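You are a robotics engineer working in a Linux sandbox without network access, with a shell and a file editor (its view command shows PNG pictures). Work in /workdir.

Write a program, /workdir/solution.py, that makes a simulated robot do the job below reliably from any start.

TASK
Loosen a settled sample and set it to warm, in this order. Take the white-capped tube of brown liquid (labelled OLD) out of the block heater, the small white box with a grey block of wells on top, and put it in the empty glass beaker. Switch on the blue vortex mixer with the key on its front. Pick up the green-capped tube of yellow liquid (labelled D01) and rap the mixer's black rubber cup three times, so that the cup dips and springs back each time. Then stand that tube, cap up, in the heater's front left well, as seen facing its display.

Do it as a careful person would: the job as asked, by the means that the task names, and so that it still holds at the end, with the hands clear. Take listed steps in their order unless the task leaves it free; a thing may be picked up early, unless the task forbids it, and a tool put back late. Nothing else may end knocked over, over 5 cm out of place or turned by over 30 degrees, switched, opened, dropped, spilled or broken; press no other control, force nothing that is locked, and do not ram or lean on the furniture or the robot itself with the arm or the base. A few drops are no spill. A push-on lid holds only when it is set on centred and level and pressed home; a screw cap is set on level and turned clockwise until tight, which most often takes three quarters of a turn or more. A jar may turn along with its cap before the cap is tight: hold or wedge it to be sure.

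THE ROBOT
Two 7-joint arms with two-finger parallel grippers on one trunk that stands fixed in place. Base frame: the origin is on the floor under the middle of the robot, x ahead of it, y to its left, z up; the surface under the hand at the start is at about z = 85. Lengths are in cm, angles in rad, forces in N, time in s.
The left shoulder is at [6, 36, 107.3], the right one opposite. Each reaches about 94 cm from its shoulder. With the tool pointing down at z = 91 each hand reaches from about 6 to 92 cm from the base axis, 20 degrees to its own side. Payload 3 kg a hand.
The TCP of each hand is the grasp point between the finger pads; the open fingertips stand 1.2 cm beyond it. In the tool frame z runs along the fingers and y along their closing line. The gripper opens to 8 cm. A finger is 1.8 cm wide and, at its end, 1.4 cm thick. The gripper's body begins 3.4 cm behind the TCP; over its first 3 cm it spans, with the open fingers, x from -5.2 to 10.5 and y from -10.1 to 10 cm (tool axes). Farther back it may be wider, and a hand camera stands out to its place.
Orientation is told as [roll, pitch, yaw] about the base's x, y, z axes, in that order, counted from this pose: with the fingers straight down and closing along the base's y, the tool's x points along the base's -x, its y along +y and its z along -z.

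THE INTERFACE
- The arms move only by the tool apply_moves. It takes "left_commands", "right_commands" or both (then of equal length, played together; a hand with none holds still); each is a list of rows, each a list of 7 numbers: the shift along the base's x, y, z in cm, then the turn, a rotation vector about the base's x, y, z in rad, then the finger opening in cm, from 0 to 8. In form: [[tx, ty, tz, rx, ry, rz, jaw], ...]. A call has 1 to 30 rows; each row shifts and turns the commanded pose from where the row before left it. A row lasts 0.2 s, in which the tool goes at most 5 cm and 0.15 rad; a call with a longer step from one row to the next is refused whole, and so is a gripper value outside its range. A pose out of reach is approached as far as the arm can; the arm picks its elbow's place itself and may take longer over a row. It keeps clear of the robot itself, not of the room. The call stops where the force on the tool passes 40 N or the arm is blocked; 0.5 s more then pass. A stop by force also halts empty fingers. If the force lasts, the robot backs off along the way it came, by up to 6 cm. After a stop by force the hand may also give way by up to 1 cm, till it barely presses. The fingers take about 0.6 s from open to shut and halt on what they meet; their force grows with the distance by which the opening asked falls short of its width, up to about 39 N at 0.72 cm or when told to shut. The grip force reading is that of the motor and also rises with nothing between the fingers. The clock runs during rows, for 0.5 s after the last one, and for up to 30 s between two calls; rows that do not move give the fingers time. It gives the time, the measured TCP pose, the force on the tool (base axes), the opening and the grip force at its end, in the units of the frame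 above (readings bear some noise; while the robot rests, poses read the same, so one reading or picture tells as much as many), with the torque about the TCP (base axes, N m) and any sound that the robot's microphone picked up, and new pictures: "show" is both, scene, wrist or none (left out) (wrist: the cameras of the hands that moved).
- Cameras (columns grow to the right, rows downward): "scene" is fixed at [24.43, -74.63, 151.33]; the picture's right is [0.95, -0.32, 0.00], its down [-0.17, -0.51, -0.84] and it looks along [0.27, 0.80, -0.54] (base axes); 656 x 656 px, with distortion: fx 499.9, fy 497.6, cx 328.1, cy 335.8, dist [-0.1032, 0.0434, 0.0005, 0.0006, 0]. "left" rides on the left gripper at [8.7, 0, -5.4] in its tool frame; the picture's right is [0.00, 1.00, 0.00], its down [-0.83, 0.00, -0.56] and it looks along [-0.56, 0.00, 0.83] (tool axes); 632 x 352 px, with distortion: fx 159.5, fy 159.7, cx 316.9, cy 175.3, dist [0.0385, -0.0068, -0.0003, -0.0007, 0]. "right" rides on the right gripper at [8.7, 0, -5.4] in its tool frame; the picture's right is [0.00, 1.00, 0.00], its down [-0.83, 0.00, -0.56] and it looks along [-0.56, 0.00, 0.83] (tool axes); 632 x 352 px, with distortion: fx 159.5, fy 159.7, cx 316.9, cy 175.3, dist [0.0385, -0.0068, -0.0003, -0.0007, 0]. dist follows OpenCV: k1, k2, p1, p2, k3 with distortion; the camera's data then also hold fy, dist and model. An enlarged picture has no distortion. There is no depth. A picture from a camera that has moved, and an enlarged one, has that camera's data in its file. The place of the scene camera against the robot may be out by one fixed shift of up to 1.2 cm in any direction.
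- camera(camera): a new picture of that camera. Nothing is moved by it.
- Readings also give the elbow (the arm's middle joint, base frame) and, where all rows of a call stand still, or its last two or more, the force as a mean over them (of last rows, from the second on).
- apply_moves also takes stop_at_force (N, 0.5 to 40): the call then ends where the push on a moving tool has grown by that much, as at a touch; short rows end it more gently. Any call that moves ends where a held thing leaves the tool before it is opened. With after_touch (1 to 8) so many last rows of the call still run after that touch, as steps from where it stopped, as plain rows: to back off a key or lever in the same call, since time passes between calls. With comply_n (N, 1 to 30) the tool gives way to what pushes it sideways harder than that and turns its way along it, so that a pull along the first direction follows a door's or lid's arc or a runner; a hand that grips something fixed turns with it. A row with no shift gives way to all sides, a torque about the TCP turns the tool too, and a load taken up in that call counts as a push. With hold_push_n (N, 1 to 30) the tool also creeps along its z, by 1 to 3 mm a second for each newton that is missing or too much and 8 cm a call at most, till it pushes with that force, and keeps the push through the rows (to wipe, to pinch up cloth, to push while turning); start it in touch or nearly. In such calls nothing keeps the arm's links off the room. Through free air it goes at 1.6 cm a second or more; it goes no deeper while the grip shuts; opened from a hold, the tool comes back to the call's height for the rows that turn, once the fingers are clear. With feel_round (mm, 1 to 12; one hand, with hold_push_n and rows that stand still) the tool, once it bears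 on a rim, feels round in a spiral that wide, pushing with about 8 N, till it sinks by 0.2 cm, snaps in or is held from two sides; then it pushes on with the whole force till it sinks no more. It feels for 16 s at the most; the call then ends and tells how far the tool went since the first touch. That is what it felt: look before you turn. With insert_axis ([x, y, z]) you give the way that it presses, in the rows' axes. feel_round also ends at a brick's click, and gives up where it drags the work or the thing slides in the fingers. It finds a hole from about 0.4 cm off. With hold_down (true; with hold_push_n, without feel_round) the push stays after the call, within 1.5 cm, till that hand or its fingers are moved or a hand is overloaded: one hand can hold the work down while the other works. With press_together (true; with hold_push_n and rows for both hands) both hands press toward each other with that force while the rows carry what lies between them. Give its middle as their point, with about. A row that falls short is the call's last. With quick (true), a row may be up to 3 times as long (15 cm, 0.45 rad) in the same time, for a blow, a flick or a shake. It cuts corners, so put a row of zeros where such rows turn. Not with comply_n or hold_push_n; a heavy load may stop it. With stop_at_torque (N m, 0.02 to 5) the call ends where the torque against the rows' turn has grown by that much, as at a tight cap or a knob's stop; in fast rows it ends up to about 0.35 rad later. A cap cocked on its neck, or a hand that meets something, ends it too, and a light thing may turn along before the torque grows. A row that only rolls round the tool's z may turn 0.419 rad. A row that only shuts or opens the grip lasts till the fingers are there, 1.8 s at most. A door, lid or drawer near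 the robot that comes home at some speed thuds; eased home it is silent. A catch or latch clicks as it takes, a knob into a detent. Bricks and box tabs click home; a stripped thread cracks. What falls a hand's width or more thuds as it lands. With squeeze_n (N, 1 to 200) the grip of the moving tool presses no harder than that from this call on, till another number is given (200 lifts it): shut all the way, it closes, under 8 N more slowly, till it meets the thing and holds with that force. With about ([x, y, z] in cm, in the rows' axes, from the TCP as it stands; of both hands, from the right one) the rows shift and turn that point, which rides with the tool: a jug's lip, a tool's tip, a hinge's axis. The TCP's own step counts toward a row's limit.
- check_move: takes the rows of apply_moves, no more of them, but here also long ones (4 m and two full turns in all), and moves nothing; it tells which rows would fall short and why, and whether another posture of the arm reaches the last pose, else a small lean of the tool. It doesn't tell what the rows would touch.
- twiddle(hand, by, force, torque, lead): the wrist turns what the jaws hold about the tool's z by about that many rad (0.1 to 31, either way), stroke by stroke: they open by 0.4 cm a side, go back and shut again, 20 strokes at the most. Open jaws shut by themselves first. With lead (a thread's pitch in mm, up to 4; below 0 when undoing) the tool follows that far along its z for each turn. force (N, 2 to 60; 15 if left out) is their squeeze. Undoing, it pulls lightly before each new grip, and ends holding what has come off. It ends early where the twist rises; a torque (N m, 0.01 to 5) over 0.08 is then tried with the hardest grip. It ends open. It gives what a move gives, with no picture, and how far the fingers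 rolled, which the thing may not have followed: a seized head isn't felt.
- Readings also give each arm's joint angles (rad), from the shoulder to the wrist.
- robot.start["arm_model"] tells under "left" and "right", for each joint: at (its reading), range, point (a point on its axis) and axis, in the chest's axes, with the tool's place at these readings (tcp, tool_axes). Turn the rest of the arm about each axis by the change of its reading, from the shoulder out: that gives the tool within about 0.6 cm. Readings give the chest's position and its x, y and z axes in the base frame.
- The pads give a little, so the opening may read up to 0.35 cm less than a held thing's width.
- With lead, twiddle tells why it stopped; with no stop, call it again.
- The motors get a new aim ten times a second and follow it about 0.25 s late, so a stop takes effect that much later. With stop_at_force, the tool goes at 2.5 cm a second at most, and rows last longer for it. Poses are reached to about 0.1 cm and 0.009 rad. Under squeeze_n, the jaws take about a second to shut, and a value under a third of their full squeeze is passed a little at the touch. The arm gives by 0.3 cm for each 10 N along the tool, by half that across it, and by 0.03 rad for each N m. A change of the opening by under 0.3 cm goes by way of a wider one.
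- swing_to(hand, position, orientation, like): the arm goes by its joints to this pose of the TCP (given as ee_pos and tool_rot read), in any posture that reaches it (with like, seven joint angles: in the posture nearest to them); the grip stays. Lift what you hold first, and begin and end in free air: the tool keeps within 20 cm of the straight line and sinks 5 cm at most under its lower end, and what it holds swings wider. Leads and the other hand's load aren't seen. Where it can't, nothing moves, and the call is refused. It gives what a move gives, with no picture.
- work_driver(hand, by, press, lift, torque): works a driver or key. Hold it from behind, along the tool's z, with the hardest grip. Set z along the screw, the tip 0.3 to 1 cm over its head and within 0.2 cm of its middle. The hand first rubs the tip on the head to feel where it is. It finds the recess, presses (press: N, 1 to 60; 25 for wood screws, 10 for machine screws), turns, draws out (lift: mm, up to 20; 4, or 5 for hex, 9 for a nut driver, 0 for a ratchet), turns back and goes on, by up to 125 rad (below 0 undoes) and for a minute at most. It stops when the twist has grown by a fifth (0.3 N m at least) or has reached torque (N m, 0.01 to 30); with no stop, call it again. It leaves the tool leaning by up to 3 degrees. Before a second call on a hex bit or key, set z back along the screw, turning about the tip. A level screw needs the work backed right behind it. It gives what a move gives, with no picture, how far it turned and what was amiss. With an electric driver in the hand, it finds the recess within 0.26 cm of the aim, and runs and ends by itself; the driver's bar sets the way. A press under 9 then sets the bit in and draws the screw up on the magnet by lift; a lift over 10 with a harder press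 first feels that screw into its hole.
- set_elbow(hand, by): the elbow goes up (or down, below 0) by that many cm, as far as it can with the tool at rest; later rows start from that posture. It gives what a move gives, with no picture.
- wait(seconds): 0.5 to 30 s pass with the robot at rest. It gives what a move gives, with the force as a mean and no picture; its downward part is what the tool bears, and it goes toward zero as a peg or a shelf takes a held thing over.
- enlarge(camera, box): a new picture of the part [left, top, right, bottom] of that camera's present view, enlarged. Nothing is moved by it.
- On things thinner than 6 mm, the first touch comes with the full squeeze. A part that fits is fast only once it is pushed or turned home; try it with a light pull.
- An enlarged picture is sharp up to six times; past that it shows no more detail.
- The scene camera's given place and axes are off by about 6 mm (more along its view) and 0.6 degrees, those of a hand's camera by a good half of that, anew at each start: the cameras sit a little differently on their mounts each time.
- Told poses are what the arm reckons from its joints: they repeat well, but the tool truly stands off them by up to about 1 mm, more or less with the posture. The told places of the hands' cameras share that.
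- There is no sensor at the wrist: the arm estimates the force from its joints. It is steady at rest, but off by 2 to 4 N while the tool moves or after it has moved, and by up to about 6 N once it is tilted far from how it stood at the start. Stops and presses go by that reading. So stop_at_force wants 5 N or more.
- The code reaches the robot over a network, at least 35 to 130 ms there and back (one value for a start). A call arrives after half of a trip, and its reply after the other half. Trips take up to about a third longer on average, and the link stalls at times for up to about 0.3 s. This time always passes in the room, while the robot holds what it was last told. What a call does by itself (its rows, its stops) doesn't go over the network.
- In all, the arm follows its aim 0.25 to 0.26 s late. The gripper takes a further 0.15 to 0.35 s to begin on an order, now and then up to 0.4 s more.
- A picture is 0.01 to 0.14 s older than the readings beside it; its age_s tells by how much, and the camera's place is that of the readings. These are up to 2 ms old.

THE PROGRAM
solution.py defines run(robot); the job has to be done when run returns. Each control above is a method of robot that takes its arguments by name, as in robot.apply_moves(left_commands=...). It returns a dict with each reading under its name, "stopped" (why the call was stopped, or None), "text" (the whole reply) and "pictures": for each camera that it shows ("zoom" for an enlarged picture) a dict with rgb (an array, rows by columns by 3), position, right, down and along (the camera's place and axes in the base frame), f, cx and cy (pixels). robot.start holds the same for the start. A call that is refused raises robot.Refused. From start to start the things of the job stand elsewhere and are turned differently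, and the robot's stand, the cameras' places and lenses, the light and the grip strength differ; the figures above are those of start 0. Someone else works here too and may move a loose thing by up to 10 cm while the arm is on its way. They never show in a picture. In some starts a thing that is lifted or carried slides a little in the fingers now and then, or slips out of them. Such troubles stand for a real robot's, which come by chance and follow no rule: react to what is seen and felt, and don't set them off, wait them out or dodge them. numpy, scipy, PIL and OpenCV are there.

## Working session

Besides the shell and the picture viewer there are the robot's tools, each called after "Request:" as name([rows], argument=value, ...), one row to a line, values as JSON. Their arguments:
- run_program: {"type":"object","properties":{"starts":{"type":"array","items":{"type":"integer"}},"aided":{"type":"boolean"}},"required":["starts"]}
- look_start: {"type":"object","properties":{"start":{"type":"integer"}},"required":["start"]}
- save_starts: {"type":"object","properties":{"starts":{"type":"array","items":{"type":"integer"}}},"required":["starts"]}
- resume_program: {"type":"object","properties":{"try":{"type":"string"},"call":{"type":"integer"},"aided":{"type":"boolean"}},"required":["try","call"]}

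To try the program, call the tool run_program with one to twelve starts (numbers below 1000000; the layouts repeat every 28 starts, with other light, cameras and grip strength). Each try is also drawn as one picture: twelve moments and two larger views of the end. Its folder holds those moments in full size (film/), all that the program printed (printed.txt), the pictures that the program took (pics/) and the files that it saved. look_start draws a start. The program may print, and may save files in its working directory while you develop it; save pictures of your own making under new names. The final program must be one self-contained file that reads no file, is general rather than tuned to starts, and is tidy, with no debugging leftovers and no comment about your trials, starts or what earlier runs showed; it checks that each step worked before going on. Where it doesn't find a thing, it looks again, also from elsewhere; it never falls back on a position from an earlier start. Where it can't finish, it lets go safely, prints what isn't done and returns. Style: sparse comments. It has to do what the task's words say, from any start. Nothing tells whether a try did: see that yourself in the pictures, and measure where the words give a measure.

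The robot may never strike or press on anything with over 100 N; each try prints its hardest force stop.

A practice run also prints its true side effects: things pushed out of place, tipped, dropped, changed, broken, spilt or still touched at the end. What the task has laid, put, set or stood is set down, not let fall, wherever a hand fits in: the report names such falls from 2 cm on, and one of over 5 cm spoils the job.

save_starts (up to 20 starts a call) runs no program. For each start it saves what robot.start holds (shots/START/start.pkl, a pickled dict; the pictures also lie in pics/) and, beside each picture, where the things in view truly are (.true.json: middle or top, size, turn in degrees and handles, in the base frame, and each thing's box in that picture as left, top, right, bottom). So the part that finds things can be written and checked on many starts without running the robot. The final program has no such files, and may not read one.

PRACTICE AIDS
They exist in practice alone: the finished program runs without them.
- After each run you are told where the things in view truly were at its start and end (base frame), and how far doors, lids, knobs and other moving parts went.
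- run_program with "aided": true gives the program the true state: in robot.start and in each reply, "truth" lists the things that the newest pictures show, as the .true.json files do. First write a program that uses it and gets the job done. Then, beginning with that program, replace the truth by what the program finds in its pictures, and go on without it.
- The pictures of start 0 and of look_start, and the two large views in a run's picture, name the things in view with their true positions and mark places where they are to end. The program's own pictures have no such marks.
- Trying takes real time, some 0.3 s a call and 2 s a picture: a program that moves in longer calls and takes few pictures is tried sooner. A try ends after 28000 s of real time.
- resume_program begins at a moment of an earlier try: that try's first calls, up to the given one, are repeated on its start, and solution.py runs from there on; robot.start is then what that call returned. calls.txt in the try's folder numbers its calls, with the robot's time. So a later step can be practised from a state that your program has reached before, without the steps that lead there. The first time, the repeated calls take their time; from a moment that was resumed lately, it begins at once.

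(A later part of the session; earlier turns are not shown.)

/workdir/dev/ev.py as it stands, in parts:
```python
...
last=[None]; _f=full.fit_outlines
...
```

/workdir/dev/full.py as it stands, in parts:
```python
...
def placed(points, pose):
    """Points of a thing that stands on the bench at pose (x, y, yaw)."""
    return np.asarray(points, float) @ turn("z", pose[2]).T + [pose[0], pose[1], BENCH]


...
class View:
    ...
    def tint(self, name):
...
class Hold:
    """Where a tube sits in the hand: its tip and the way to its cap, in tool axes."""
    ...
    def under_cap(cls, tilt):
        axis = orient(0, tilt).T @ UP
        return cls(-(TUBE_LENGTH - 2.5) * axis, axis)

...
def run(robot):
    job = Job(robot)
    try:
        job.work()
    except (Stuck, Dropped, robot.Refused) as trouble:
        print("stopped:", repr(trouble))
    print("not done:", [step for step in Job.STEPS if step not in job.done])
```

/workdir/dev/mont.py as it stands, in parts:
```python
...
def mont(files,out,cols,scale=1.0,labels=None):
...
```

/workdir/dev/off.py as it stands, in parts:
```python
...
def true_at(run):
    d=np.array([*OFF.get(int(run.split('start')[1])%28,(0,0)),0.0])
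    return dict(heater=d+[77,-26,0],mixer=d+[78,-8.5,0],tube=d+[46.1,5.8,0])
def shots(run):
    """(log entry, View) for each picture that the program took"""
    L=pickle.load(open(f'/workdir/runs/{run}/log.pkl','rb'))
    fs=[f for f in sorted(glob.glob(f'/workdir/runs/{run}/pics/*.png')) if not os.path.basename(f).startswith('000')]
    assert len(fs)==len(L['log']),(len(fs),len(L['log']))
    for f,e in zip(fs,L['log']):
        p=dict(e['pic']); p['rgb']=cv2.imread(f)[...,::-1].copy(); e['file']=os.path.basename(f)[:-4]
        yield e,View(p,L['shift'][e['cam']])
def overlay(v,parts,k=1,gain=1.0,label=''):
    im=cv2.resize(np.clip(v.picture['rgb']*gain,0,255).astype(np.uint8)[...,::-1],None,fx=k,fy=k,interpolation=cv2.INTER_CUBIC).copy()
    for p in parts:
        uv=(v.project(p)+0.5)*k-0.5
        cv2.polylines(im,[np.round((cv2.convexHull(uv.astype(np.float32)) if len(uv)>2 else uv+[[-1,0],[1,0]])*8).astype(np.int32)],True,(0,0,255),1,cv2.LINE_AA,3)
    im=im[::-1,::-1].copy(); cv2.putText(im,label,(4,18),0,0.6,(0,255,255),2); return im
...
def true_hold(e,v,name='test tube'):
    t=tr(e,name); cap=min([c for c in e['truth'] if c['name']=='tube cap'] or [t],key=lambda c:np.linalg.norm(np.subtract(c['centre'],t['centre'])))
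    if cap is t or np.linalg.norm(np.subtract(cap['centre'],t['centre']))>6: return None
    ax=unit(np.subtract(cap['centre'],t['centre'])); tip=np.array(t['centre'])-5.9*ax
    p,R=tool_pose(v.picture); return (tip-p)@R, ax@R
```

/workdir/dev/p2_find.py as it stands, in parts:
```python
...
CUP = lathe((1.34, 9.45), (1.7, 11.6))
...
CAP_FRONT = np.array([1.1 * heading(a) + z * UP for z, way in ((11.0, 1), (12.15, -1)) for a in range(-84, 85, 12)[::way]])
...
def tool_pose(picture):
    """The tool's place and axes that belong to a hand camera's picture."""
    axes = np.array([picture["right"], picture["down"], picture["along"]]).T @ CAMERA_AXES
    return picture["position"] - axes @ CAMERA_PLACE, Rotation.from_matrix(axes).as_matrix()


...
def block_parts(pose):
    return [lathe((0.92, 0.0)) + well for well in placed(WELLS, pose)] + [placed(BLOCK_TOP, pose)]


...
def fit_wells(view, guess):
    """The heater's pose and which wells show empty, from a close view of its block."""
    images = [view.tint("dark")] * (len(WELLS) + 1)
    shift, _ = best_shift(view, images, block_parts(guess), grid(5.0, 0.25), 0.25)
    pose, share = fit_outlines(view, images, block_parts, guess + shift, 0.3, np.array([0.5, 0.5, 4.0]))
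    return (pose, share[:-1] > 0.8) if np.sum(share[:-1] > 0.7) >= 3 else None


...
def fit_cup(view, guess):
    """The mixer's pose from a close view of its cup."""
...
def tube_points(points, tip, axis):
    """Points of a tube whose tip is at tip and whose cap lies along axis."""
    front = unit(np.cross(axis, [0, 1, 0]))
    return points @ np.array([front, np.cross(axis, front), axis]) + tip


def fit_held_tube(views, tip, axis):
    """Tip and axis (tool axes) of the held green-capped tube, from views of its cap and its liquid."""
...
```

```bash
cd /workdir; cat dev/off.py dev/dbg.py dev/rep.py dev/ev.py dev/t.py dev/flip.py dev/build.sh; ls runs | tail -30
```

```text
import sys,pickle,numpy as np
sys.path.insert(0,'/workdir/dev')
from full import *
np.set_printoptions(precision=2,suppress=True,linewidth=160)
class R:
    def __init__(s,n): s.start=pickle.load(open(f'/workdir/shots/{n%28}/start.pkl','rb'))
def load(run):
    n=int(run.split('start')[1]); L=pickle.load(open(f'/workdir/runs/{run}/log.pkl','rb'))
    j=Job(R(n)); j.at=L['at']; j.others=L['others']; return j,L
import json,glob,cv2
def pic(run,name):
    d=json.load(open(f'/workdir/runs/{run}/pics/{name}.json')); d['rgb']=cv2.imread(f'/workdir/runs/{run}/pics/{name}.png')[...,::-1].copy(); return d
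import os
def truth0(n):
    T={}
    for f in glob.glob(f'/workdir/shots/{n%28}/pics/*.true.json')+glob.glob(f'/workdir/shots/{n%28}/*.true.json'):
        d=json.load(open(f))
        for t in (d if isinstance(d,list) else d.get('things',[])): T.setdefault(t['name'],t)
    return T
OFF={2:(5,15),27:(5,15),8:(0,-5),18:(0,-5),23:(0,-5),26:(0,-5),10:(5,5),21:(5,5),11:(0,10),13:(0,10),19:(5,0),20:(0,20),24:(15,15)}
def true_at(run):
    d=np.array([*OFF.get(int(run.split('start')[1])%28,(0,0)),0.0])
    return dict(heater=d+[77,-26,0],mixer=d+[78,-8.5,0],tube=d+[46.1,5.8,0])
def shots(run):
    """(log entry, View) for each picture that the program took"""
    L=pickle.load(open(f'/workdir/runs/{run}/log.pkl','rb'))
    fs=[f for f in sorted(glob.glob(f'/workdir/runs/{run}/pics/*.png')) if not os.path.basename(f).startswith('000')]
    assert len(fs)==len(L['log']),(len(fs),len(L['log']))
    for f,e in zip(fs,L['log']):
        p=dict(e['pic']); p['rgb']=cv2.imread(f)[...,::-1].copy(); e['file']=os.path.basename(f)[:-4]
        yield e,View(p,L['shift'][e['cam']])
def overlay(v,parts,k=1,gain=1.0,label=''):
    im=cv2.resize(np.clip(v.picture['rgb']*gain,0,255).astype(np.uint8)[...,::-1],None,fx=k,fy=k,interpolation=cv2.INTER_CUBIC).copy()
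    for p in parts:
        uv=(v.project(p)+0.5)*k-0.5
        cv2.polylines(im,[np.round((cv2.convexHull(uv.astype(np.float32)) if len(uv)>2 else uv+[[-1,0],[1,0]])*8).astype(np.int32)],True,(0,0,255),1,cv2.LINE_AA,3)
    im=im[::-1,::-1].copy(); cv2.putText(im,label,(4,18),0,0.6,(0,255,255),2); return im
from mont import mont
def tr(e,name):
    m=[t for t in (e['truth'] or []) if t['name']==name]
    return m[0] if m else None
def true_hold(e,v,name='test tube'):
    t=tr(e,name); cap=min([c for c in e['truth'] if c['name']=='tube cap'] or [t],key=lambda c:np.linalg.norm(np.subtract(c['centre'],t['centre'])))
    if cap is t or np.linalg.norm(np.subtract(cap['centre'],t['centre']))>6: return None
    ax=unit(np.subtract(cap['centre'],t['centre'])); tip=np.array(t['centre'])-5.9*ax
    p,R=tool_pose(v.picture); return (tip-p)@R, ax@R


# ---- development harness ----
import pickle as _pk, traceback as _tb, inspect as _ins
_LOG=[]; _TXT=[]
def _note(*a): _TXT.append(' '.join(str(np.round(np.asarray(x,float),2).tolist()) if isinstance(x,(np.ndarray,float,np.floating)) else str(x) for x in a))
class _Spy:
    def __init__(s,r): s.r=r; s.start=r.start; s.Refused=r.Refused; s.n=0
    def __getattr__(s,name):
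        f=getattr(s.r,name)
        def call(**k):
            who=[x.function for x in _ins.stack(0)[1:6] if x.function not in('play','move','<genexpr>','<listcomp>')]
            out=f(**k); s.n+=1
            if name in('camera','enlarge'):
                p=list(out['pictures'].values())[0]
                _LOG.append(dict(n=s.n,who=who,cam=k['camera'],pic={a:b for a,b in p.items() if a!='rgb'},truth=out.get('truth')))
                _note(s.n,name,who[:3])
            elif name=='apply_moves':
                h='left' if 'left_commands' in k else 'right'
                _note(s.n,out['time_s'],h[0],who[:3],len(k[h+'_commands']),out[h+'_ee_pos'],'F',out[h+'_wrist_force'],'o',out[h+'_opening'],out[h+'_finger_force'],out.get('heard') or '',out['stopped'] or '',out['text'][out['text'].find('chest axes'):].split('\n')[1:] if not out['stopped'] and not out.get('heard') else '')
            return out
        return call
def _wrap(name):
    f=globals()[name]
    def g(*a,**k):
        r=f(*a,**k); _note('   ',name,'->',*(r if isinstance(r,tuple) else [r])); return r
    globals()[name]=g
for _n in ('fit_outlines','mount_shift','fit_wells','fit_heater','fit_mixer','fit_cup','lamp_lit','fit_cap','fit_held_tube','fit_beaker'): _wrap(_n)
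_ch=cheapest
def cheapest(o,w):
    r=_ch(o,w); _note('    plan',w,*[x.name if isinstance(x,Arm) else x.axis if isinstance(x,Hold) else np.r_[x[0],Rotation.from_matrix(x[1]@DOWN).as_euler('xyz',degrees=True)] if isinstance(x,tuple) else x for x in r]); return r
_run=run
_J=Job.__init__
def _init(s,r): _J(s,r); globals()['_job']=s
Job.__init__=_init
def run(robot):
    try: _run(_Spy(robot))
    except Exception: print(_tb.format_exc()[-900:])
    finally:
        _note('at',_job.at)
        open('log.txt','w').write('\n'.join(_TXT)); _pk.dump(dict(log=_LOG,shift={a.name:a.shift for a in _job.arms},at=_job.at,others=_job.others),open('log.pkl','wb'))
import sys,glob,re
for d in sorted(glob.glob('/workdir/runs/%s_*'%sys.argv[1])):
    print('==',d.split('/')[-1]); out=[]
    for l in open(d+'/log.txt'):
        l=l.rstrip().replace("'",'')
        if 'plan' in l[:10] and ('carry' in l or 'key' in l or 'cup' in l): out.append(re.sub(r'\s+',' ',l.replace('plan','').replace('reach the','').replace('to both the cup and the well','')))
        elif '-> None' in l: out.append('!'+l.split()[0])
        elif 'stopped in' in l or 'ended' in l: out.append('STOP:'+l[:60]+l[l.find('stopped'):][:90])
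        elif 'thud' in l: out.append('THUD:'+l[:70])
        elif 'click' in l: out.append('click')
    print(' |'.join(out))
from off import *
import full
last=[None]; _f=full.fit_outlines
def _g(*a,**k):
    r=_f(*a,**k); last[0]=r; return r
full.fit_outlines=_g
def runs(*pre): return [r for r in sorted(os.listdir('/workdir/runs')) if r.startswith(pre) and os.path.exists(f'/workdir/runs/{r}/log.pkl')]
from ev import *
ims=[]
for r in runs('010','012'):
    S=[(e,v) for e,v in shots(r) if 'see_hold' in e['who'][:2]]
    for (e,v),(e2,v2) in list(zip(S[::2],S[1::2]))[:2]:
        h=true_hold(e,v); n=Hold.under_cap(25 if '21' in r else 30)
        f=fit_held_tube([v,v2],n.tip,n.axis); print(r,'true',h[0],'est',f and f[0],last[0][0],last[0][1], f and round(float((f[0]-h[0])@h[1]),2))
        if f:
          for w,part in ((v,CAP_FRONT),(v2,LIQUID)):
            p,R=tool_pose(w.picture); ims.append(overlay(w,[q[None]+np.zeros((2,3)) for q in tube_points(part,*f)@R.T+p],0.6,1.3))
mont(ims,'m.png',4)
import sys,numpy as np
from PIL import Image
out,cols,scale=sys.argv[1],int(sys.argv[2]),float(sys.argv[3])
ims=[Image.open(f).convert('RGB') for f in sys.argv[4:]]
ims=[i if 'scene' in f or 'film' in f else i.rotate(180) for i,f in zip(ims,sys.argv[4:])]
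ims=[i.resize((int(i.width*scale),int(i.height*scale))) for i in ims]
w=max(i.width for i in ims);h=max(i.height for i in ims)
M=Image.new('RGB',(w*cols,h*((len(ims)+cols-1)//cols)))
for k,i in enumerate(ims): M.paste(i,(k%cols*w,k//cols*h))
M.save(out)
cd /workdir/dev; cat p1_core.py p2_find.py p3_plan.py p4_job.py > full.py
if [ "$1" = final ]; then cp full.py ../solution.py; else cat full.py dbg.py $1 > ../solution.py; fi
python3 -m pyflakes full.py 2>/dev/null; python3 -c "import full"
003_start0
004_start0
005_start0
006_start1
007_start1
008_start0
009_start0
010_start0
011_start20
011_start21
011_start24
011_start4
011_start5
011_start7
012_start20
012_start21
012_start24
012_start4
012_start5
012_start7
013_start20
013_start24
013_start30
013_start31
013_start34
013_start36
013_start42
013_start7
```

```bash
cd /workdir; for s in 24 7 30; do echo "=== $s"; tail -42 runs/013_start$s/log.txt | cut -c1-210; done; python3 dev/rep.py 013 | grep -A1 start36
```

```text
=== 24
    fit_outlines -> [0.79, 0.04, 0.03, -0.05, 0.0] [0.85, 0.54]
    fit_held_tube -> [7.45, 0.0, 5.99] [-0.77, 0.0, -0.63]
109 enlarge ['zoom', 'rap', 'work']
    fit_outlines -> [92.31, 6.02] [0.35]
    fit_cup -> None
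110 camera ['look', 'find', 'rap']
111 157.1 r ['go', 'travel'] 18 [41.93, -14.91, 121.13] F [1.0, -0.5, 0.4] o 1.6 24.2   []
112 camera ['look', 'find', 'rap']
113 enlarge ['zoom', 'spot', 'find']
    fit_outlines -> [93.2, 6.78, -0.24, 0.02] [0.52, 0.65, 0.96, 0.96]
    fit_mixer -> [93.2, 6.78, -0.24]
    plan reach the cup 6.74 36.12 24
114 161.7 r ['go', 'travel'] 18 [89.07, 3.73, 106.79] F [-0.8, -1.0, 1.8] o 1.6 24.2   []
115 enlarge ['zoom', 'see_hold', 'rap']
116 enlarge ['zoom', 'see_hold', 'rap']
    fit_outlines -> [-0.62, -0.06, -0.05, 0.04, -0.01] [0.77, 0.6]
    fit_held_tube -> [7.45, -0.0, 6.07] [-0.77, -0.0, -0.64]
117 enlarge ['zoom', 'rap', 'work']
    fit_outlines -> [92.32, 6.06] [0.4]
    fit_cup -> None
118 camera ['look', 'find', 'rap']
119 166.7 r ['go', 'travel'] 18 [41.93, -14.89, 120.97] F [-0.1, -0.3, -2.1] o 1.6 23.6   []
120 camera ['look', 'find', 'rap']
121 enlarge ['zoom', 'spot', 'find']
    fit_outlines -> [93.21, 6.76, -0.28, 0.01] [0.5, 0.65, 0.96, 0.94]
    fit_mixer -> [93.21, 6.76, -0.28]
    plan reach the cup 6.72 36.11 24
122 171.4 r ['go', 'travel'] 18 [89.06, 3.71, 107.03] F [-1.5, 0.3, 0.8] o 1.6 24.0   []
123 enlarge ['zoom', 'see_hold', 'rap']
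124 enlarge ['zoom', 'see_hold', 'rap']
    fit_outlines -> [-1.18, 0.06, -0.09, 0.06, 0.01] [0.75, 0.62]
    fit_held_tube -> [7.43, 0.0, 6.24] [-0.75, 0.0, -0.66]
125 enlarge ['zoom', 'rap', 'work']
    fit_outlines -> [92.3, 6.03] [0.4]
    fit_cup -> None
126 camera ['look', 'find', 'rap']
127 176.4 r ['go', 'travel'] 18 [42.0, -15.15, 121.09] F [0.2, 0.2, -0.1] o 1.6 24.2   []
128 camera ['look', 'find', 'rap']
129 enlarge ['zoom', 'spot', 'find']
    fit_outlines -> [93.22, 6.77, -0.24, 0.02] [0.52, 0.65, 0.96, 0.94]
    fit_mixer -> [93.22, 6.77, -0.24]
at {'heater': array([ 9.17285462e+01, -1.10145693e+01, -7.23369059e-02]), 'mixer': array([93.21595189,  6.76977385, -0.24488272]), 'beaker': array([ 62.85, -18.98,   0.  ])}
=== 7
20 19.8 r ['go', 'survey'] 7 [65.94, -35.97, 123.08] F [-1.2, 1.8, 0.7] o 7.96 0.1   []
21 camera ['look', 'survey', 'work']
22 enlarge ['zoom', 'spot', 'survey']
23 23.2 r ['go', 'survey'] 9 [65.97, -5.06, 123.09] F [0.5, 0.3, 0.5] o 7.96 0.2   []
24 camera ['look', 'survey', 'work']
25 25.7 r ['go', 'survey'] 6 [42.07, -4.84, 122.94] F [1.0, -0.3, -0.1] o 7.96 0.0   []
26 camera ['look', 'survey', 'work']
    plan carry the OLD tube 1.16 right [-0.57, 0.0, -0.82] 10.53
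27 30.0 r ['go', 'travel'] 14 [75.14, -23.1, 109.98] F [1.1, 1.7, 0.5] o 3.96 0.1   []
28 enlarge ['zoom', 'see_wells', 'take_old']
    fit_outlines -> [77.12, -26.19, -0.1] [0.06, 1.0, 0.67, 0.58, 1.0, 0.38, 0.56]
    fit_wells -> None
29 camera ['look', 'find', 'take_old']
30 33.1 r ['go', 'travel'] 12 [41.97, -14.92, 120.95] F [1.1, 0.2, -1.3] o 3.96 0.0   []
31 camera ['look', 'find', 'take_old']
32 enlarge ['zoom', 'spot', 'find']
    fit_outlines -> [80.01, -64.11, 3.24, 0.1] [0.06, 0.0, 0.0, 0.35, 0.44, 0.65, 0.44, 0.29, 0.21]
33 enlarge ['zoom', 'spot', 'find']
    fit_outlines -> [77.0, -26.21, 0.18, 0.47] [0.31, 1.0, 1.0, 0.67, 1.0, 0.33, 0.33, 0.73, 0.85]
34 37.0 r ['go', 'travel'] 12 [75.02, -23.28, 110.07] F [1.8, 0.7, 0.2] o 3.96 0.2   []
35 enlarge ['zoom', 'see_wells', 'take_old']
    fit_outlines -> [77.15, -26.15, -0.15] [0.12, 1.0, 0.67, 0.6, 1.0, 0.4, 0.56]
    fit_wells -> None
36 camera ['look', 'find', 'take_old']
37 40.1 r ['go', 'travel'] 12 [41.96, -15.03, 121.05] F [-0.1, -0.7, 0.0] o 3.96 0.1   []
38 camera ['look', 'find', 'take_old']
39 enlarge ['zoom', 'spot', 'find']
    fit_outlines -> [80.21, -64.39, 2.56, -0.07] [0.04, 0.0, 0.0, 0.33, 0.56, 0.62, 0.35, 0.38, 0.12]
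40 enlarge ['zoom', 'spot', 'find']
    fit_outlines -> [77.02, -26.18, 0.1, 0.46] [0.21, 1.0, 1.0, 0.67, 1.0, 0.31, 0.52, 0.6, 0.9]
41 44.0 r ['go', 'travel'] 12 [75.0, -23.15, 109.98] F [0.7, 0.2, 0.1] o 3.96 0.1   []
42 enlarge ['zoom', 'see_wells', 'take_old']
    fit_outlines -> [77.1, -26.18, -0.12] [0.08, 1.0, 0.67, 0.52, 1.0, 0.38, 0.54]
    fit_wells -> None
43 camera ['look', 'find', 'take_old']
44 47.3 r ['go', 'travel'] 12 [41.96, -15.05, 120.97] F [0.3, 1.3, 0.3] o 3.96 0.0   []
45 camera ['look', 'find', 'take_old']
46 enlarge ['zoom', 'spot', 'find']
    fit_outlines -> [80.1, -64.08, 2.96, 0.0] [0.04, 0.0, 0.0, 0.31, 0.5, 0.83, 0.44, 0.38, 0.19]
47 enlarge ['zoom', 'spot', 'find']
    fit_outlines -> [76.96, -26.2, 0.33, 0.5] [0.23, 0.88, 0.85, 0.67, 1.0, 0.31, 0.56, 0.73, 0.79]
at {'heater': array([ 76.95675783, -26.19754932,   0.32745849]), 'mixer': array([ 7.82792514e+01, -8.53664102e+00,  1.88765773e-02]), 'tube': array([46.36353801,  6.24573379,  0.        ]), 'beaker': array([ 51
=== 30
    fit_outlines -> [0.0, 0.0, -0.0, 0.0, 0.0] [0.29, 0.94]
    fit_held_tube -> None
76 enlarge ['zoom', 'see_wells', 'stand_in_well']
    fit_outlines -> [81.78, -11.05, 0.29] [1.0, 1.0, 1.0, 0.54, 0.67, 0.25, 0.31]
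    fit_wells -> [81.78, -11.05, 0.29] [1.0, 1.0, 1.0, 0.0, 0.0, 0.0]
    plan reach the well 0.0 20.35
77 102.4 r ['go', 'travel'] 1 [82.98, -7.49, 109.51] F [-0.8, 0.4, 1.3] o 1.57 30.4   []
78 enlarge ['zoom', 'see_hold', 'stand_in_well']
79 enlarge ['zoom', 'see_hold', 'stand_in_well']
    fit_outlines -> [0.0, 0.0, -0.0, 0.0, 0.0] [0.33, 0.96]
    fit_held_tube -> None
80 enlarge ['zoom', 'see_wells', 'stand_in_well']
    fit_outlines -> [81.78, -11.05, 0.3] [1.0, 1.0, 1.0, 0.52, 0.67, 0.29, 0.29]
    fit_wells -> [81.78, -11.05, 0.3] [1.0, 1.0, 1.0, 0.0, 0.0, 0.0]
    plan reach the well 0.0 20.35
81 103.5 r ['go', 'travel'] 1 [82.98, -7.47, 109.47] F [-0.1, -1.0, 0.7] o 1.57 30.4   []
82 enlarge ['zoom', 'see_hold', 'stand_in_well']
83 enlarge ['zoom', 'see_hold', 'stand_in_well']
    fit_outlines -> [0.0, 0.0, -0.0, 0.0, 0.0] [0.31, 0.96]
    fit_held_tube -> None
84 enlarge ['zoom', 'see_wells', 'stand_in_well']
    fit_outlines -> [81.77, -11.03, 0.29] [1.0, 1.0, 1.0, 0.52, 0.65, 0.25, 0.23]
    fit_wells -> [81.77, -11.03, 0.29] [1.0, 1.0, 1.0, 0.0, 0.0, 0.0]
    plan reach the well 0.0 20.37
85 104.8 r ['go', 'travel'] 1 [82.98, -7.49, 109.48] F [0.3, -1.3, 1.3] o 1.57 30.3   []
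86 enlarge ['zoom', 'see_hold', 'stand_in_well']
87 enlarge ['zoom', 'see_hold', 'stand_in_well']
    fit_outlines -> [0.0, -0.0, 0.0, 0.0, 0.0] [0.29, 0.92]
    fit_held_tube -> None
88 enlarge ['zoom', 'see_wells', 'stand_in_well']
    fit_outlines -> [81.75, -11.03, 0.31] [1.0, 1.0, 1.0, 0.52, 0.62, 0.25, 0.25]
    fit_wells -> [81.75, -11.03, 0.31] [1.0, 1.0, 1.0, 0.0, 0.0, 0.0]
    plan reach the well 0.0 20.37
89 106.0 r ['go', 'travel'] 1 [82.98, -7.52, 109.48] F [-0.1, -1.9, 1.4] o 1.57 30.4   []
90 enlarge ['zoom', 'see_hold', 'stand_in_well']
91 enlarge ['zoom', 'see_hold', 'stand_in_well']
    fit_outlines -> [0.0, -0.0, -0.0, 0.0, 0.0] [0.25, 0.9]
    fit_held_tube -> None
92 enlarge ['zoom', 'see_wells', 'stand_in_well']
    fit_outlines -> [81.77, -11.05, 0.34] [1.0, 1.0, 1.0, 0.52, 0.67, 0.27, 0.31]
    fit_wells -> [81.77, -11.05, 0.34] [1.0, 1.0, 1.0, 0.0, 0.0, 0.0]
at {'heater': array([ 81.77382008, -11.04742976,   0.33686674]), 'mixer': array([ 8.27422078e+01,  6.40157890e+00, -6.31344488e-02]), 'beaker': array([ 56.01, -15.8 ,   0.  ])}
== 013_start36
 carry the OLD tube 0.01 right [-0.5, 0.0, -0.87] 6.95 |!fit_wells |STOP:43 51.7 r [lower, put_in_beaker] 6 [51.96, -34.57, 95.26] F stopped in row 6 (right hand): the force on the tool changed by as much as was asked; the  |STOP:46 55.1 r [lower, put_in_beaker] 2 [51.91, -34.6, 95.26] F [stopped in row 2 (right hand): the force on the tool changed by as much as was asked; the  |STOP:49 58.4 r [lower, put_in_beaker] 2 [51.94, -34.6, 95.25] F [stopped in row 2 (right hand): the force on the tool changed by as much as was asked; the  |STOP:52 61.8 r [lower, put_in_beaker] 2 [51.91, -34.58, 95.24] F stopped in row 2 (right hand): the force on the tool changed by as much as was asked; the  |STOP:55 65.3 r [lower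, put_in_beaker] 2 [51.97, -34.6, 95.24] F [stopped in row 2 (right hand): the force on the tool changed by as much as was asked; the  | mixers key 3.62 left | mixers key 3.62 [68.63, -14.15, 88.11, 14.0, -24.0, -29.72] |click | carry D01 0.0 right [-0.5, 0.0, -0.87] | cup 0.0 17.38 0 |click |click |click
```

```bash
cd /workdir; sed -n 28,80p runs/013_start36/log.txt | cut -c1-200; cd dev; cat > v1.py <<'E'
from ev import *
ims=[]
def add(run,pred,n=2):
    k=0
    for e,v in shots(run):
        if pred(e) and k<n:
            k+=1; ims.append(overlay(v,[],min(500/v.size[0],400/v.size[1]),1.3,run[4:]+' '+str(e['n'])))
add('013_start24',lambda e:e['who'][:2]==['zoom','rap'],2)
add('013_start7',lambda e:'see_wells' in e['who'][:2],1)
add('013_start30',lambda e:'see_hold' in e['who'][:2] and e['n']>=78,2)
add('013_start30',lambda e:'see_hold' in e['who'][:2],1)
add('013_start36',lambda e:'put_in_beaker' in e['who'][:2],3)
mont(ims,'m.png',3)
E
python3 v1.py
```

```text
19 19.4 r ['go', 'survey'] 7 [65.96, -36.04, 123.03] F [-0.6, 0.0, 1.5] o 8.0 0.1   []
20 camera ['look', 'survey', 'work']
21 21.9 r ['go', 'survey'] 9 [66.03, -5.11, 123.12] F [0.7, 0.0, 0.6] o 8.0 0.0   []
22 camera ['look', 'survey', 'work']
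23 24.1 r ['go', 'survey'] 7 [41.99, -5.23, 122.98] F [1.2, -0.5, -0.7] o 8.0 0.1   []
24 camera ['look', 'survey', 'work']
    plan carry the OLD tube 0.01 right [-0.5, 0.0, -0.87] 6.95
25 28.7 r ['go', 'travel'] 14 [74.75, -27.59, 110.12] F [-1.0, 1.3, 0.1] o 4.0 0.1   []
26 enlarge ['zoom', 'see_wells', 'take_old']
    fit_outlines -> [76.6, -31.1, 0.65] [0.4, 1.0, 1.0, 0.48, 0.52, 0.27, 0.4]
    fit_wells -> None
27 camera ['look', 'find', 'take_old']
28 32.5 r ['go', 'travel'] 13 [42.07, -15.12, 121.11] F [-0.3, 1.2, 1.4] o 4.0 0.1   []
29 camera ['look', 'find', 'take_old']
30 enlarge ['zoom', 'spot', 'find']
    fit_outlines -> [78.96, -68.83, -2.73, -0.22] [0.04, 0.0, 0.0, 0.23, 0.54, 0.56, 0.44, 0.54, 0.38]
31 enlarge ['zoom', 'spot', 'find']
    fit_outlines -> [76.93, -30.85, 0.42, -0.12] [0.4, 1.0, 1.0, 0.96, 1.0, 0.44, 0.29, 0.58, 0.98]
32 36.8 r ['go', 'travel'] 13 [75.03, -27.75, 110.06] F [-1.1, 1.0, 0.6] o 4.0 0.0   []
33 enlarge ['zoom', 'see_wells', 'take_old']
    fit_outlines -> [76.67, -31.06, 0.67] [0.4, 1.0, 1.0, 0.77, 0.58, 0.27, 0.25]
    fit_wells -> [76.67, -31.06, 0.67] [0.0, 1.0, 1.0, 0.0, 0.0, 0.0]
34 38.1 r ['go', 'grasp'] 2 [75.43, -27.91, 106.13] F [0.4, -0.6, 0.0] o 4.0 0.2   []
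35 39.5 r ['go', 'grasp'] 4 [77.67, -27.56, 102.0] F [-0.1, 0.2, 0.0] o 4.0 0.1   []
36 40.8 r ['grip', 'grasp', 'take_old'] 1 [77.68, -27.54, 101.97] F [-0.1, 1.2, 0.3] o 1.59 21.9   []
37 42.4 r ['go', 'grasp'] 5 [77.66, -27.5, 109.4] F [-0.3, 0.5, -0.9] o 1.59 22.3   []
    plan reach into the beaker 0.01 1.98
38 45.5 r ['go', 'travel'] 12 [51.86, -34.34, 105.87] F [0.9, 0.2, -0.6] o 1.59 21.8   []
39 enlarge ['zoom', 'put_in_beaker', 'work']
    fit_beaker -> [51.9, -34.58, 0.0]
40 46.5 r ['go', 'put_in_beaker'] 1 [51.95, -34.64, 105.73] F [0.4, 1.2, 0.6] o 1.59 22.0   []
41 48.3 r ['go', 'put_in_beaker'] 6 [51.88, -34.65, 97.29] F [-0.1, -1.0, -0.1] o 1.59 21.7   []
42 49.5 r ['push', 'lower', 'put_in_beaker'] 3 [51.9, -34.6, 97.28] F [-0.4, 0.1, 0.8] o 1.59 22.7   []
43 51.7 r ['lower', 'put_in_beaker'] 6 [51.96, -34.57, 95.26] F [0.0, 0.0, -0.3] o 1.59 21.7  stopped in row 6 (right hand): the force on the tool changed by as much as was asked; the commanded pose n
44 52.5 r ['lower', 'put_in_beaker'] 1 [51.91, -34.59, 95.25] F [0.3, 0.1, 5.7] o 1.59 22.3   []
45 53.8 r ['push', 'lower', 'put_in_beaker'] 3 [51.91, -34.59, 95.25] F [-0.6, 0.2, 5.1] o 1.59 21.8   []
46 55.1 r ['lower', 'put_in_beaker'] 2 [51.91, -34.6, 95.26] F [-0.4, 1.4, 0.2] o 1.59 21.7  stopped in row 2 (right hand): the force on the tool changed by as much as was asked; the commanded pose no
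47 55.9 r ['lower', 'put_in_beaker'] 1 [51.91, -34.6, 95.25] F [-0.6, 0.4, 4.8] o 1.59 22.8   []
48 57.1 r ['push', 'lower', 'put_in_beaker'] 3 [51.92, -34.61, 95.25] F [0.3, 1.5, 4.8] o 1.59 21.8   []
49 58.4 r ['lower', 'put_in_beaker'] 2 [51.94, -34.6, 95.25] F [-0.9, 0.4, 2.0] o 1.59 21.4  stopped in row 2 (right hand): the force on the tool changed by as much as was asked; the commanded pose no
50 59.3 r ['lower', 'put_in_beaker'] 1 [51.93, -34.6, 95.24] F [-1.4, -0.2, 4.9] o 1.59 21.9   []
51 60.5 r ['push', 'lower', 'put_in_beaker'] 3 [51.94, -34.6, 95.24] F [-1.1, -0.1, 4.8] o 1.59 22.2   []
52 61.8 r ['lower', 'put_in_beaker'] 2 [51.91, -34.58, 95.24] F [0.0, 0.6, 2.8] o 1.59 21.7  stopped in row 2 (right hand): the force on the tool changed by as much as was asked; the commanded pose no
53 62.7 r ['lower', 'put_in_beaker'] 1 [51.91, -34.62, 95.24] F [0.2, 0.6, 5.5] o 1.59 22.5   []
54 63.9 r ['push', 'lower', 'put_in_beaker'] 3 [51.91, -34.62, 95.24] F [0.3, 0.3, 4.9] o 1.59 21.8   []
55 65.3 r ['lower', 'put_in_beaker'] 2 [51.97, -34.6, 95.24] F [1.0, -0.3, 1.4] o 1.59 22.0  stopped in row 2 (right hand): the force on the tool changed by as much as was asked; the commanded pose no
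56 66.1 r ['lower', 'put_in_beaker'] 1 [51.91, -34.6, 95.23] F [0.4, 1.5, 4.7] o 1.59 22.2   []
57 67.3 r ['push', 'lower', 'put_in_beaker'] 3 [51.91, -34.6, 95.22] F [0.2, 1.2, 4.9] o 1.59 21.7   []
58 69.3 r ['grip', 'put_in_beaker', 'work'] 1 [51.91, -34.61, 95.22] F [-0.3, -0.5, -0.6] o 2.48 0.0   []
59 70.5 r ['go', 'put_in_beaker'] 3 [51.86, -34.57, 97.16] F [-1.0, 0.1, 0.5] o 2.48 0.0   []
60 71.6 r ['grip', 'put_in_beaker', 'work'] 1 [51.87, -34.62, 97.17] F [-0.4, 1.0, -0.3] o 3.98 0.0   []
61 73.2 r ['go', 'put_in_beaker'] 5 [51.85, -34.66, 106.17] F [-0.7, -0.1, -0.4] o 3.98 0.0   []
62 enlarge ['zoom', 'put_in_beaker', 'work']
```

View /workdir/dev/m.png

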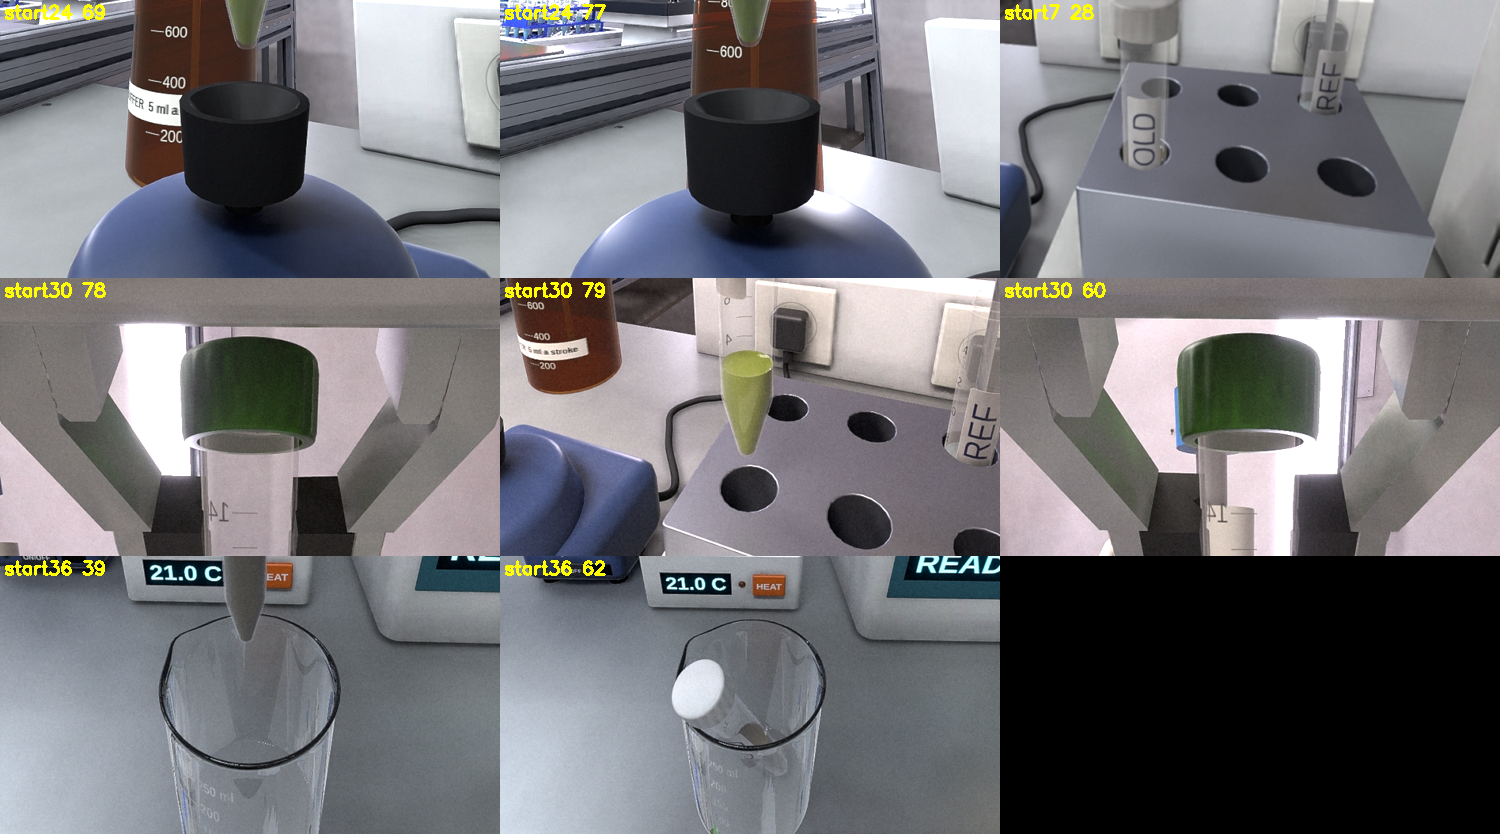

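```bash
cd /workdir/dev; cat > v2.py <<'E'
from ev import *
ims=[]
r='013_start24'
for e,v in [(e,v) for e,v in shots(r) if e['who'][:2]==['zoom','rap']][:2]:
    t=true_at(r)['mixer']; fit_cup(v,t); x=last[0][0]; print(v.place,t,last[0],[ (q['name'],q['centre']) for q in e['truth']])
    ims.append(overlay(v,[placed(CUP,t),placed(CUP,[*x,0])],1.2,1.5))
r='013_start7'
for e,v in [(e,v) for e,v in shots(r) if 'see_wells' in e['who'][:2]][:1]:
    t=true_at(r)['heater']; fit_wells(v,t); print(last[0]); ims.append(overlay(v,block_parts(last[0][0]),1.2,1.3))
r='013_start30'
S=[(e,v) for e,v in shots(r) if 'see_hold' in e['who'][:2]]
for (e,v),(e2,v2) in list(zip(S[::2],S[1::2]))[:2]:
    h=true_hold(e,v); n=Hold.under_cap(35); f=fit_held_tube([v,v2],n.tip,n.axis); print(h,f,last[0])
    p,R=tool_pose(v.picture); ims.append(overlay(v,[q[None]+np.zeros((2,3)) for q in tube_points(CAP_FRONT,*(f or h))@R.T+p],1.2,1.3))
g=v.tint('green'); ims.append(cv2.resize(cv2.cvtColor(np.clip(128+g*200,0,255).astype(np.uint8)[::-1,::-1],cv2.COLOR_GRAY2BGR),None,fx=1.2,fy=1.2))
mont(ims,'m.png',2)
E
python3 v2.py
```

```text
Traceback (most recent call last):
  File "/workdir/dev/v2.py", line 5, in <module>
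    t=true_at(r)['mixer']; fit_cup(v,t); x=last[0][0]; print(v.place,t,last[0],[ (q['name'],q['centre']) for q in e['truth']])
                                                                                            ~^^^^^^^^^^
KeyError: 'centre'
```

View /workdir/dev/m.png

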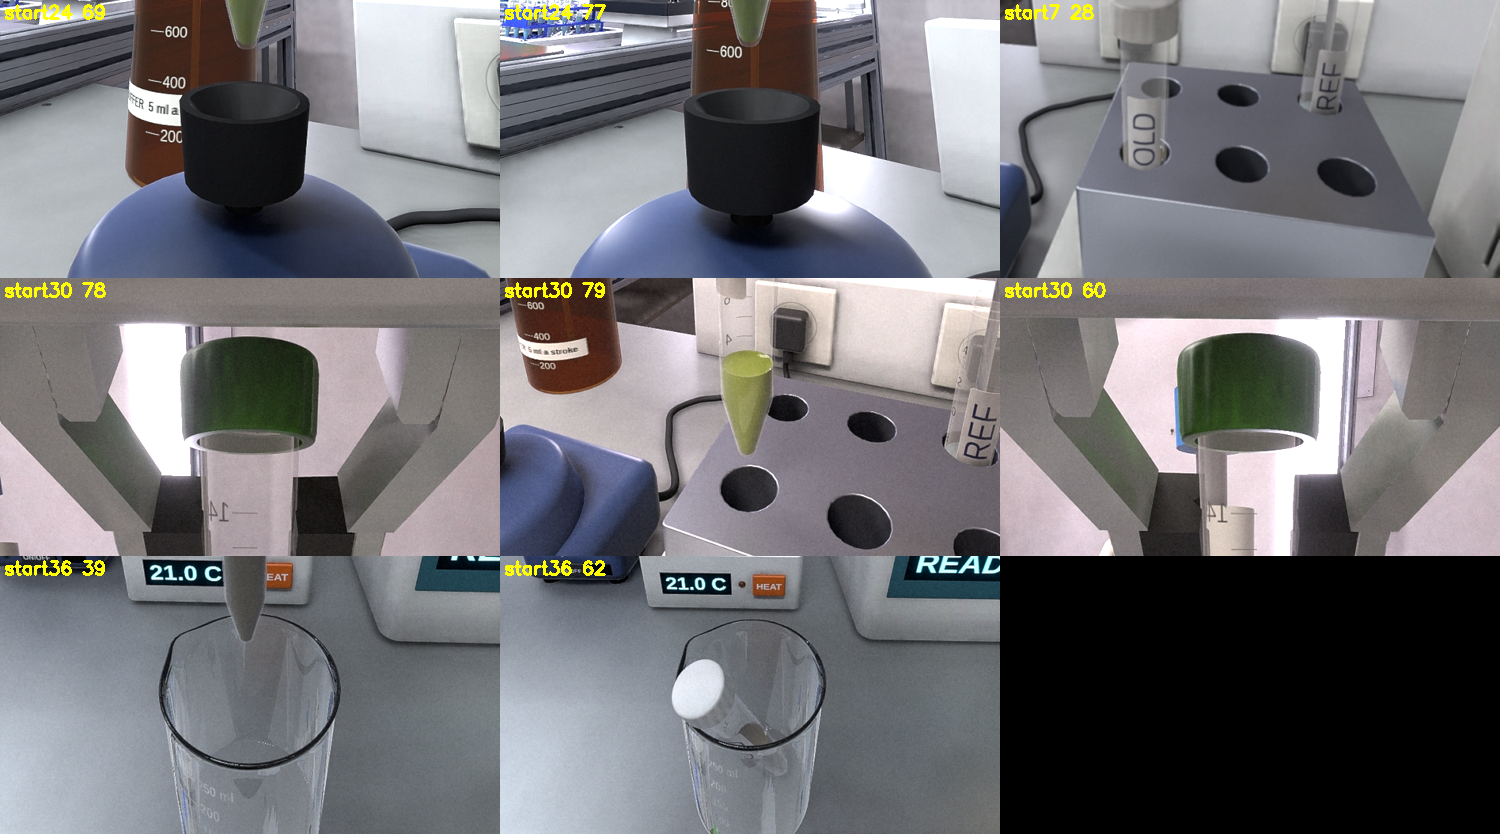

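```bash
cd /workdir/dev; sed -i "s/,\[ (q\['name'\],q\['centre'\]) for q in e\['truth'\]\])/)/" v2.py; python3 v2.py
```

```text
[ 80.96   0.75 100.26] [93.   6.5  0. ] (array([92.96,  6.42]), array([0.31]))
[82.32 -0.97 99.38] [93.   6.5  0. ] (array([92.3 ,  6.04]), array([0.35]))
(array([ 77.12, -26.19,  -0.13]), array([0.06, 1.  , 0.67, 0.56, 1.  , 0.38, 0.56]))
(array([5.63, 0.04, 7.55]), array([-0.58, -0.  , -0.82])) (array([ 5.66, -0.  ,  7.62]), array([-0.57,  0.  , -0.82])) (array([0.08, 0.22, 0.01, 0.25, 0.03]), array([0.65, 1.  ]))
(array([ 5.64, -0.03,  7.51]), array([-0.58,  0.01, -0.82])) (array([5.71, 0.01, 7.54]), array([-0.58,  0.  , -0.81])) (array([0.49, 0.23, 0.05, 0.27, 0.04]), array([0.67, 0.98]))
```

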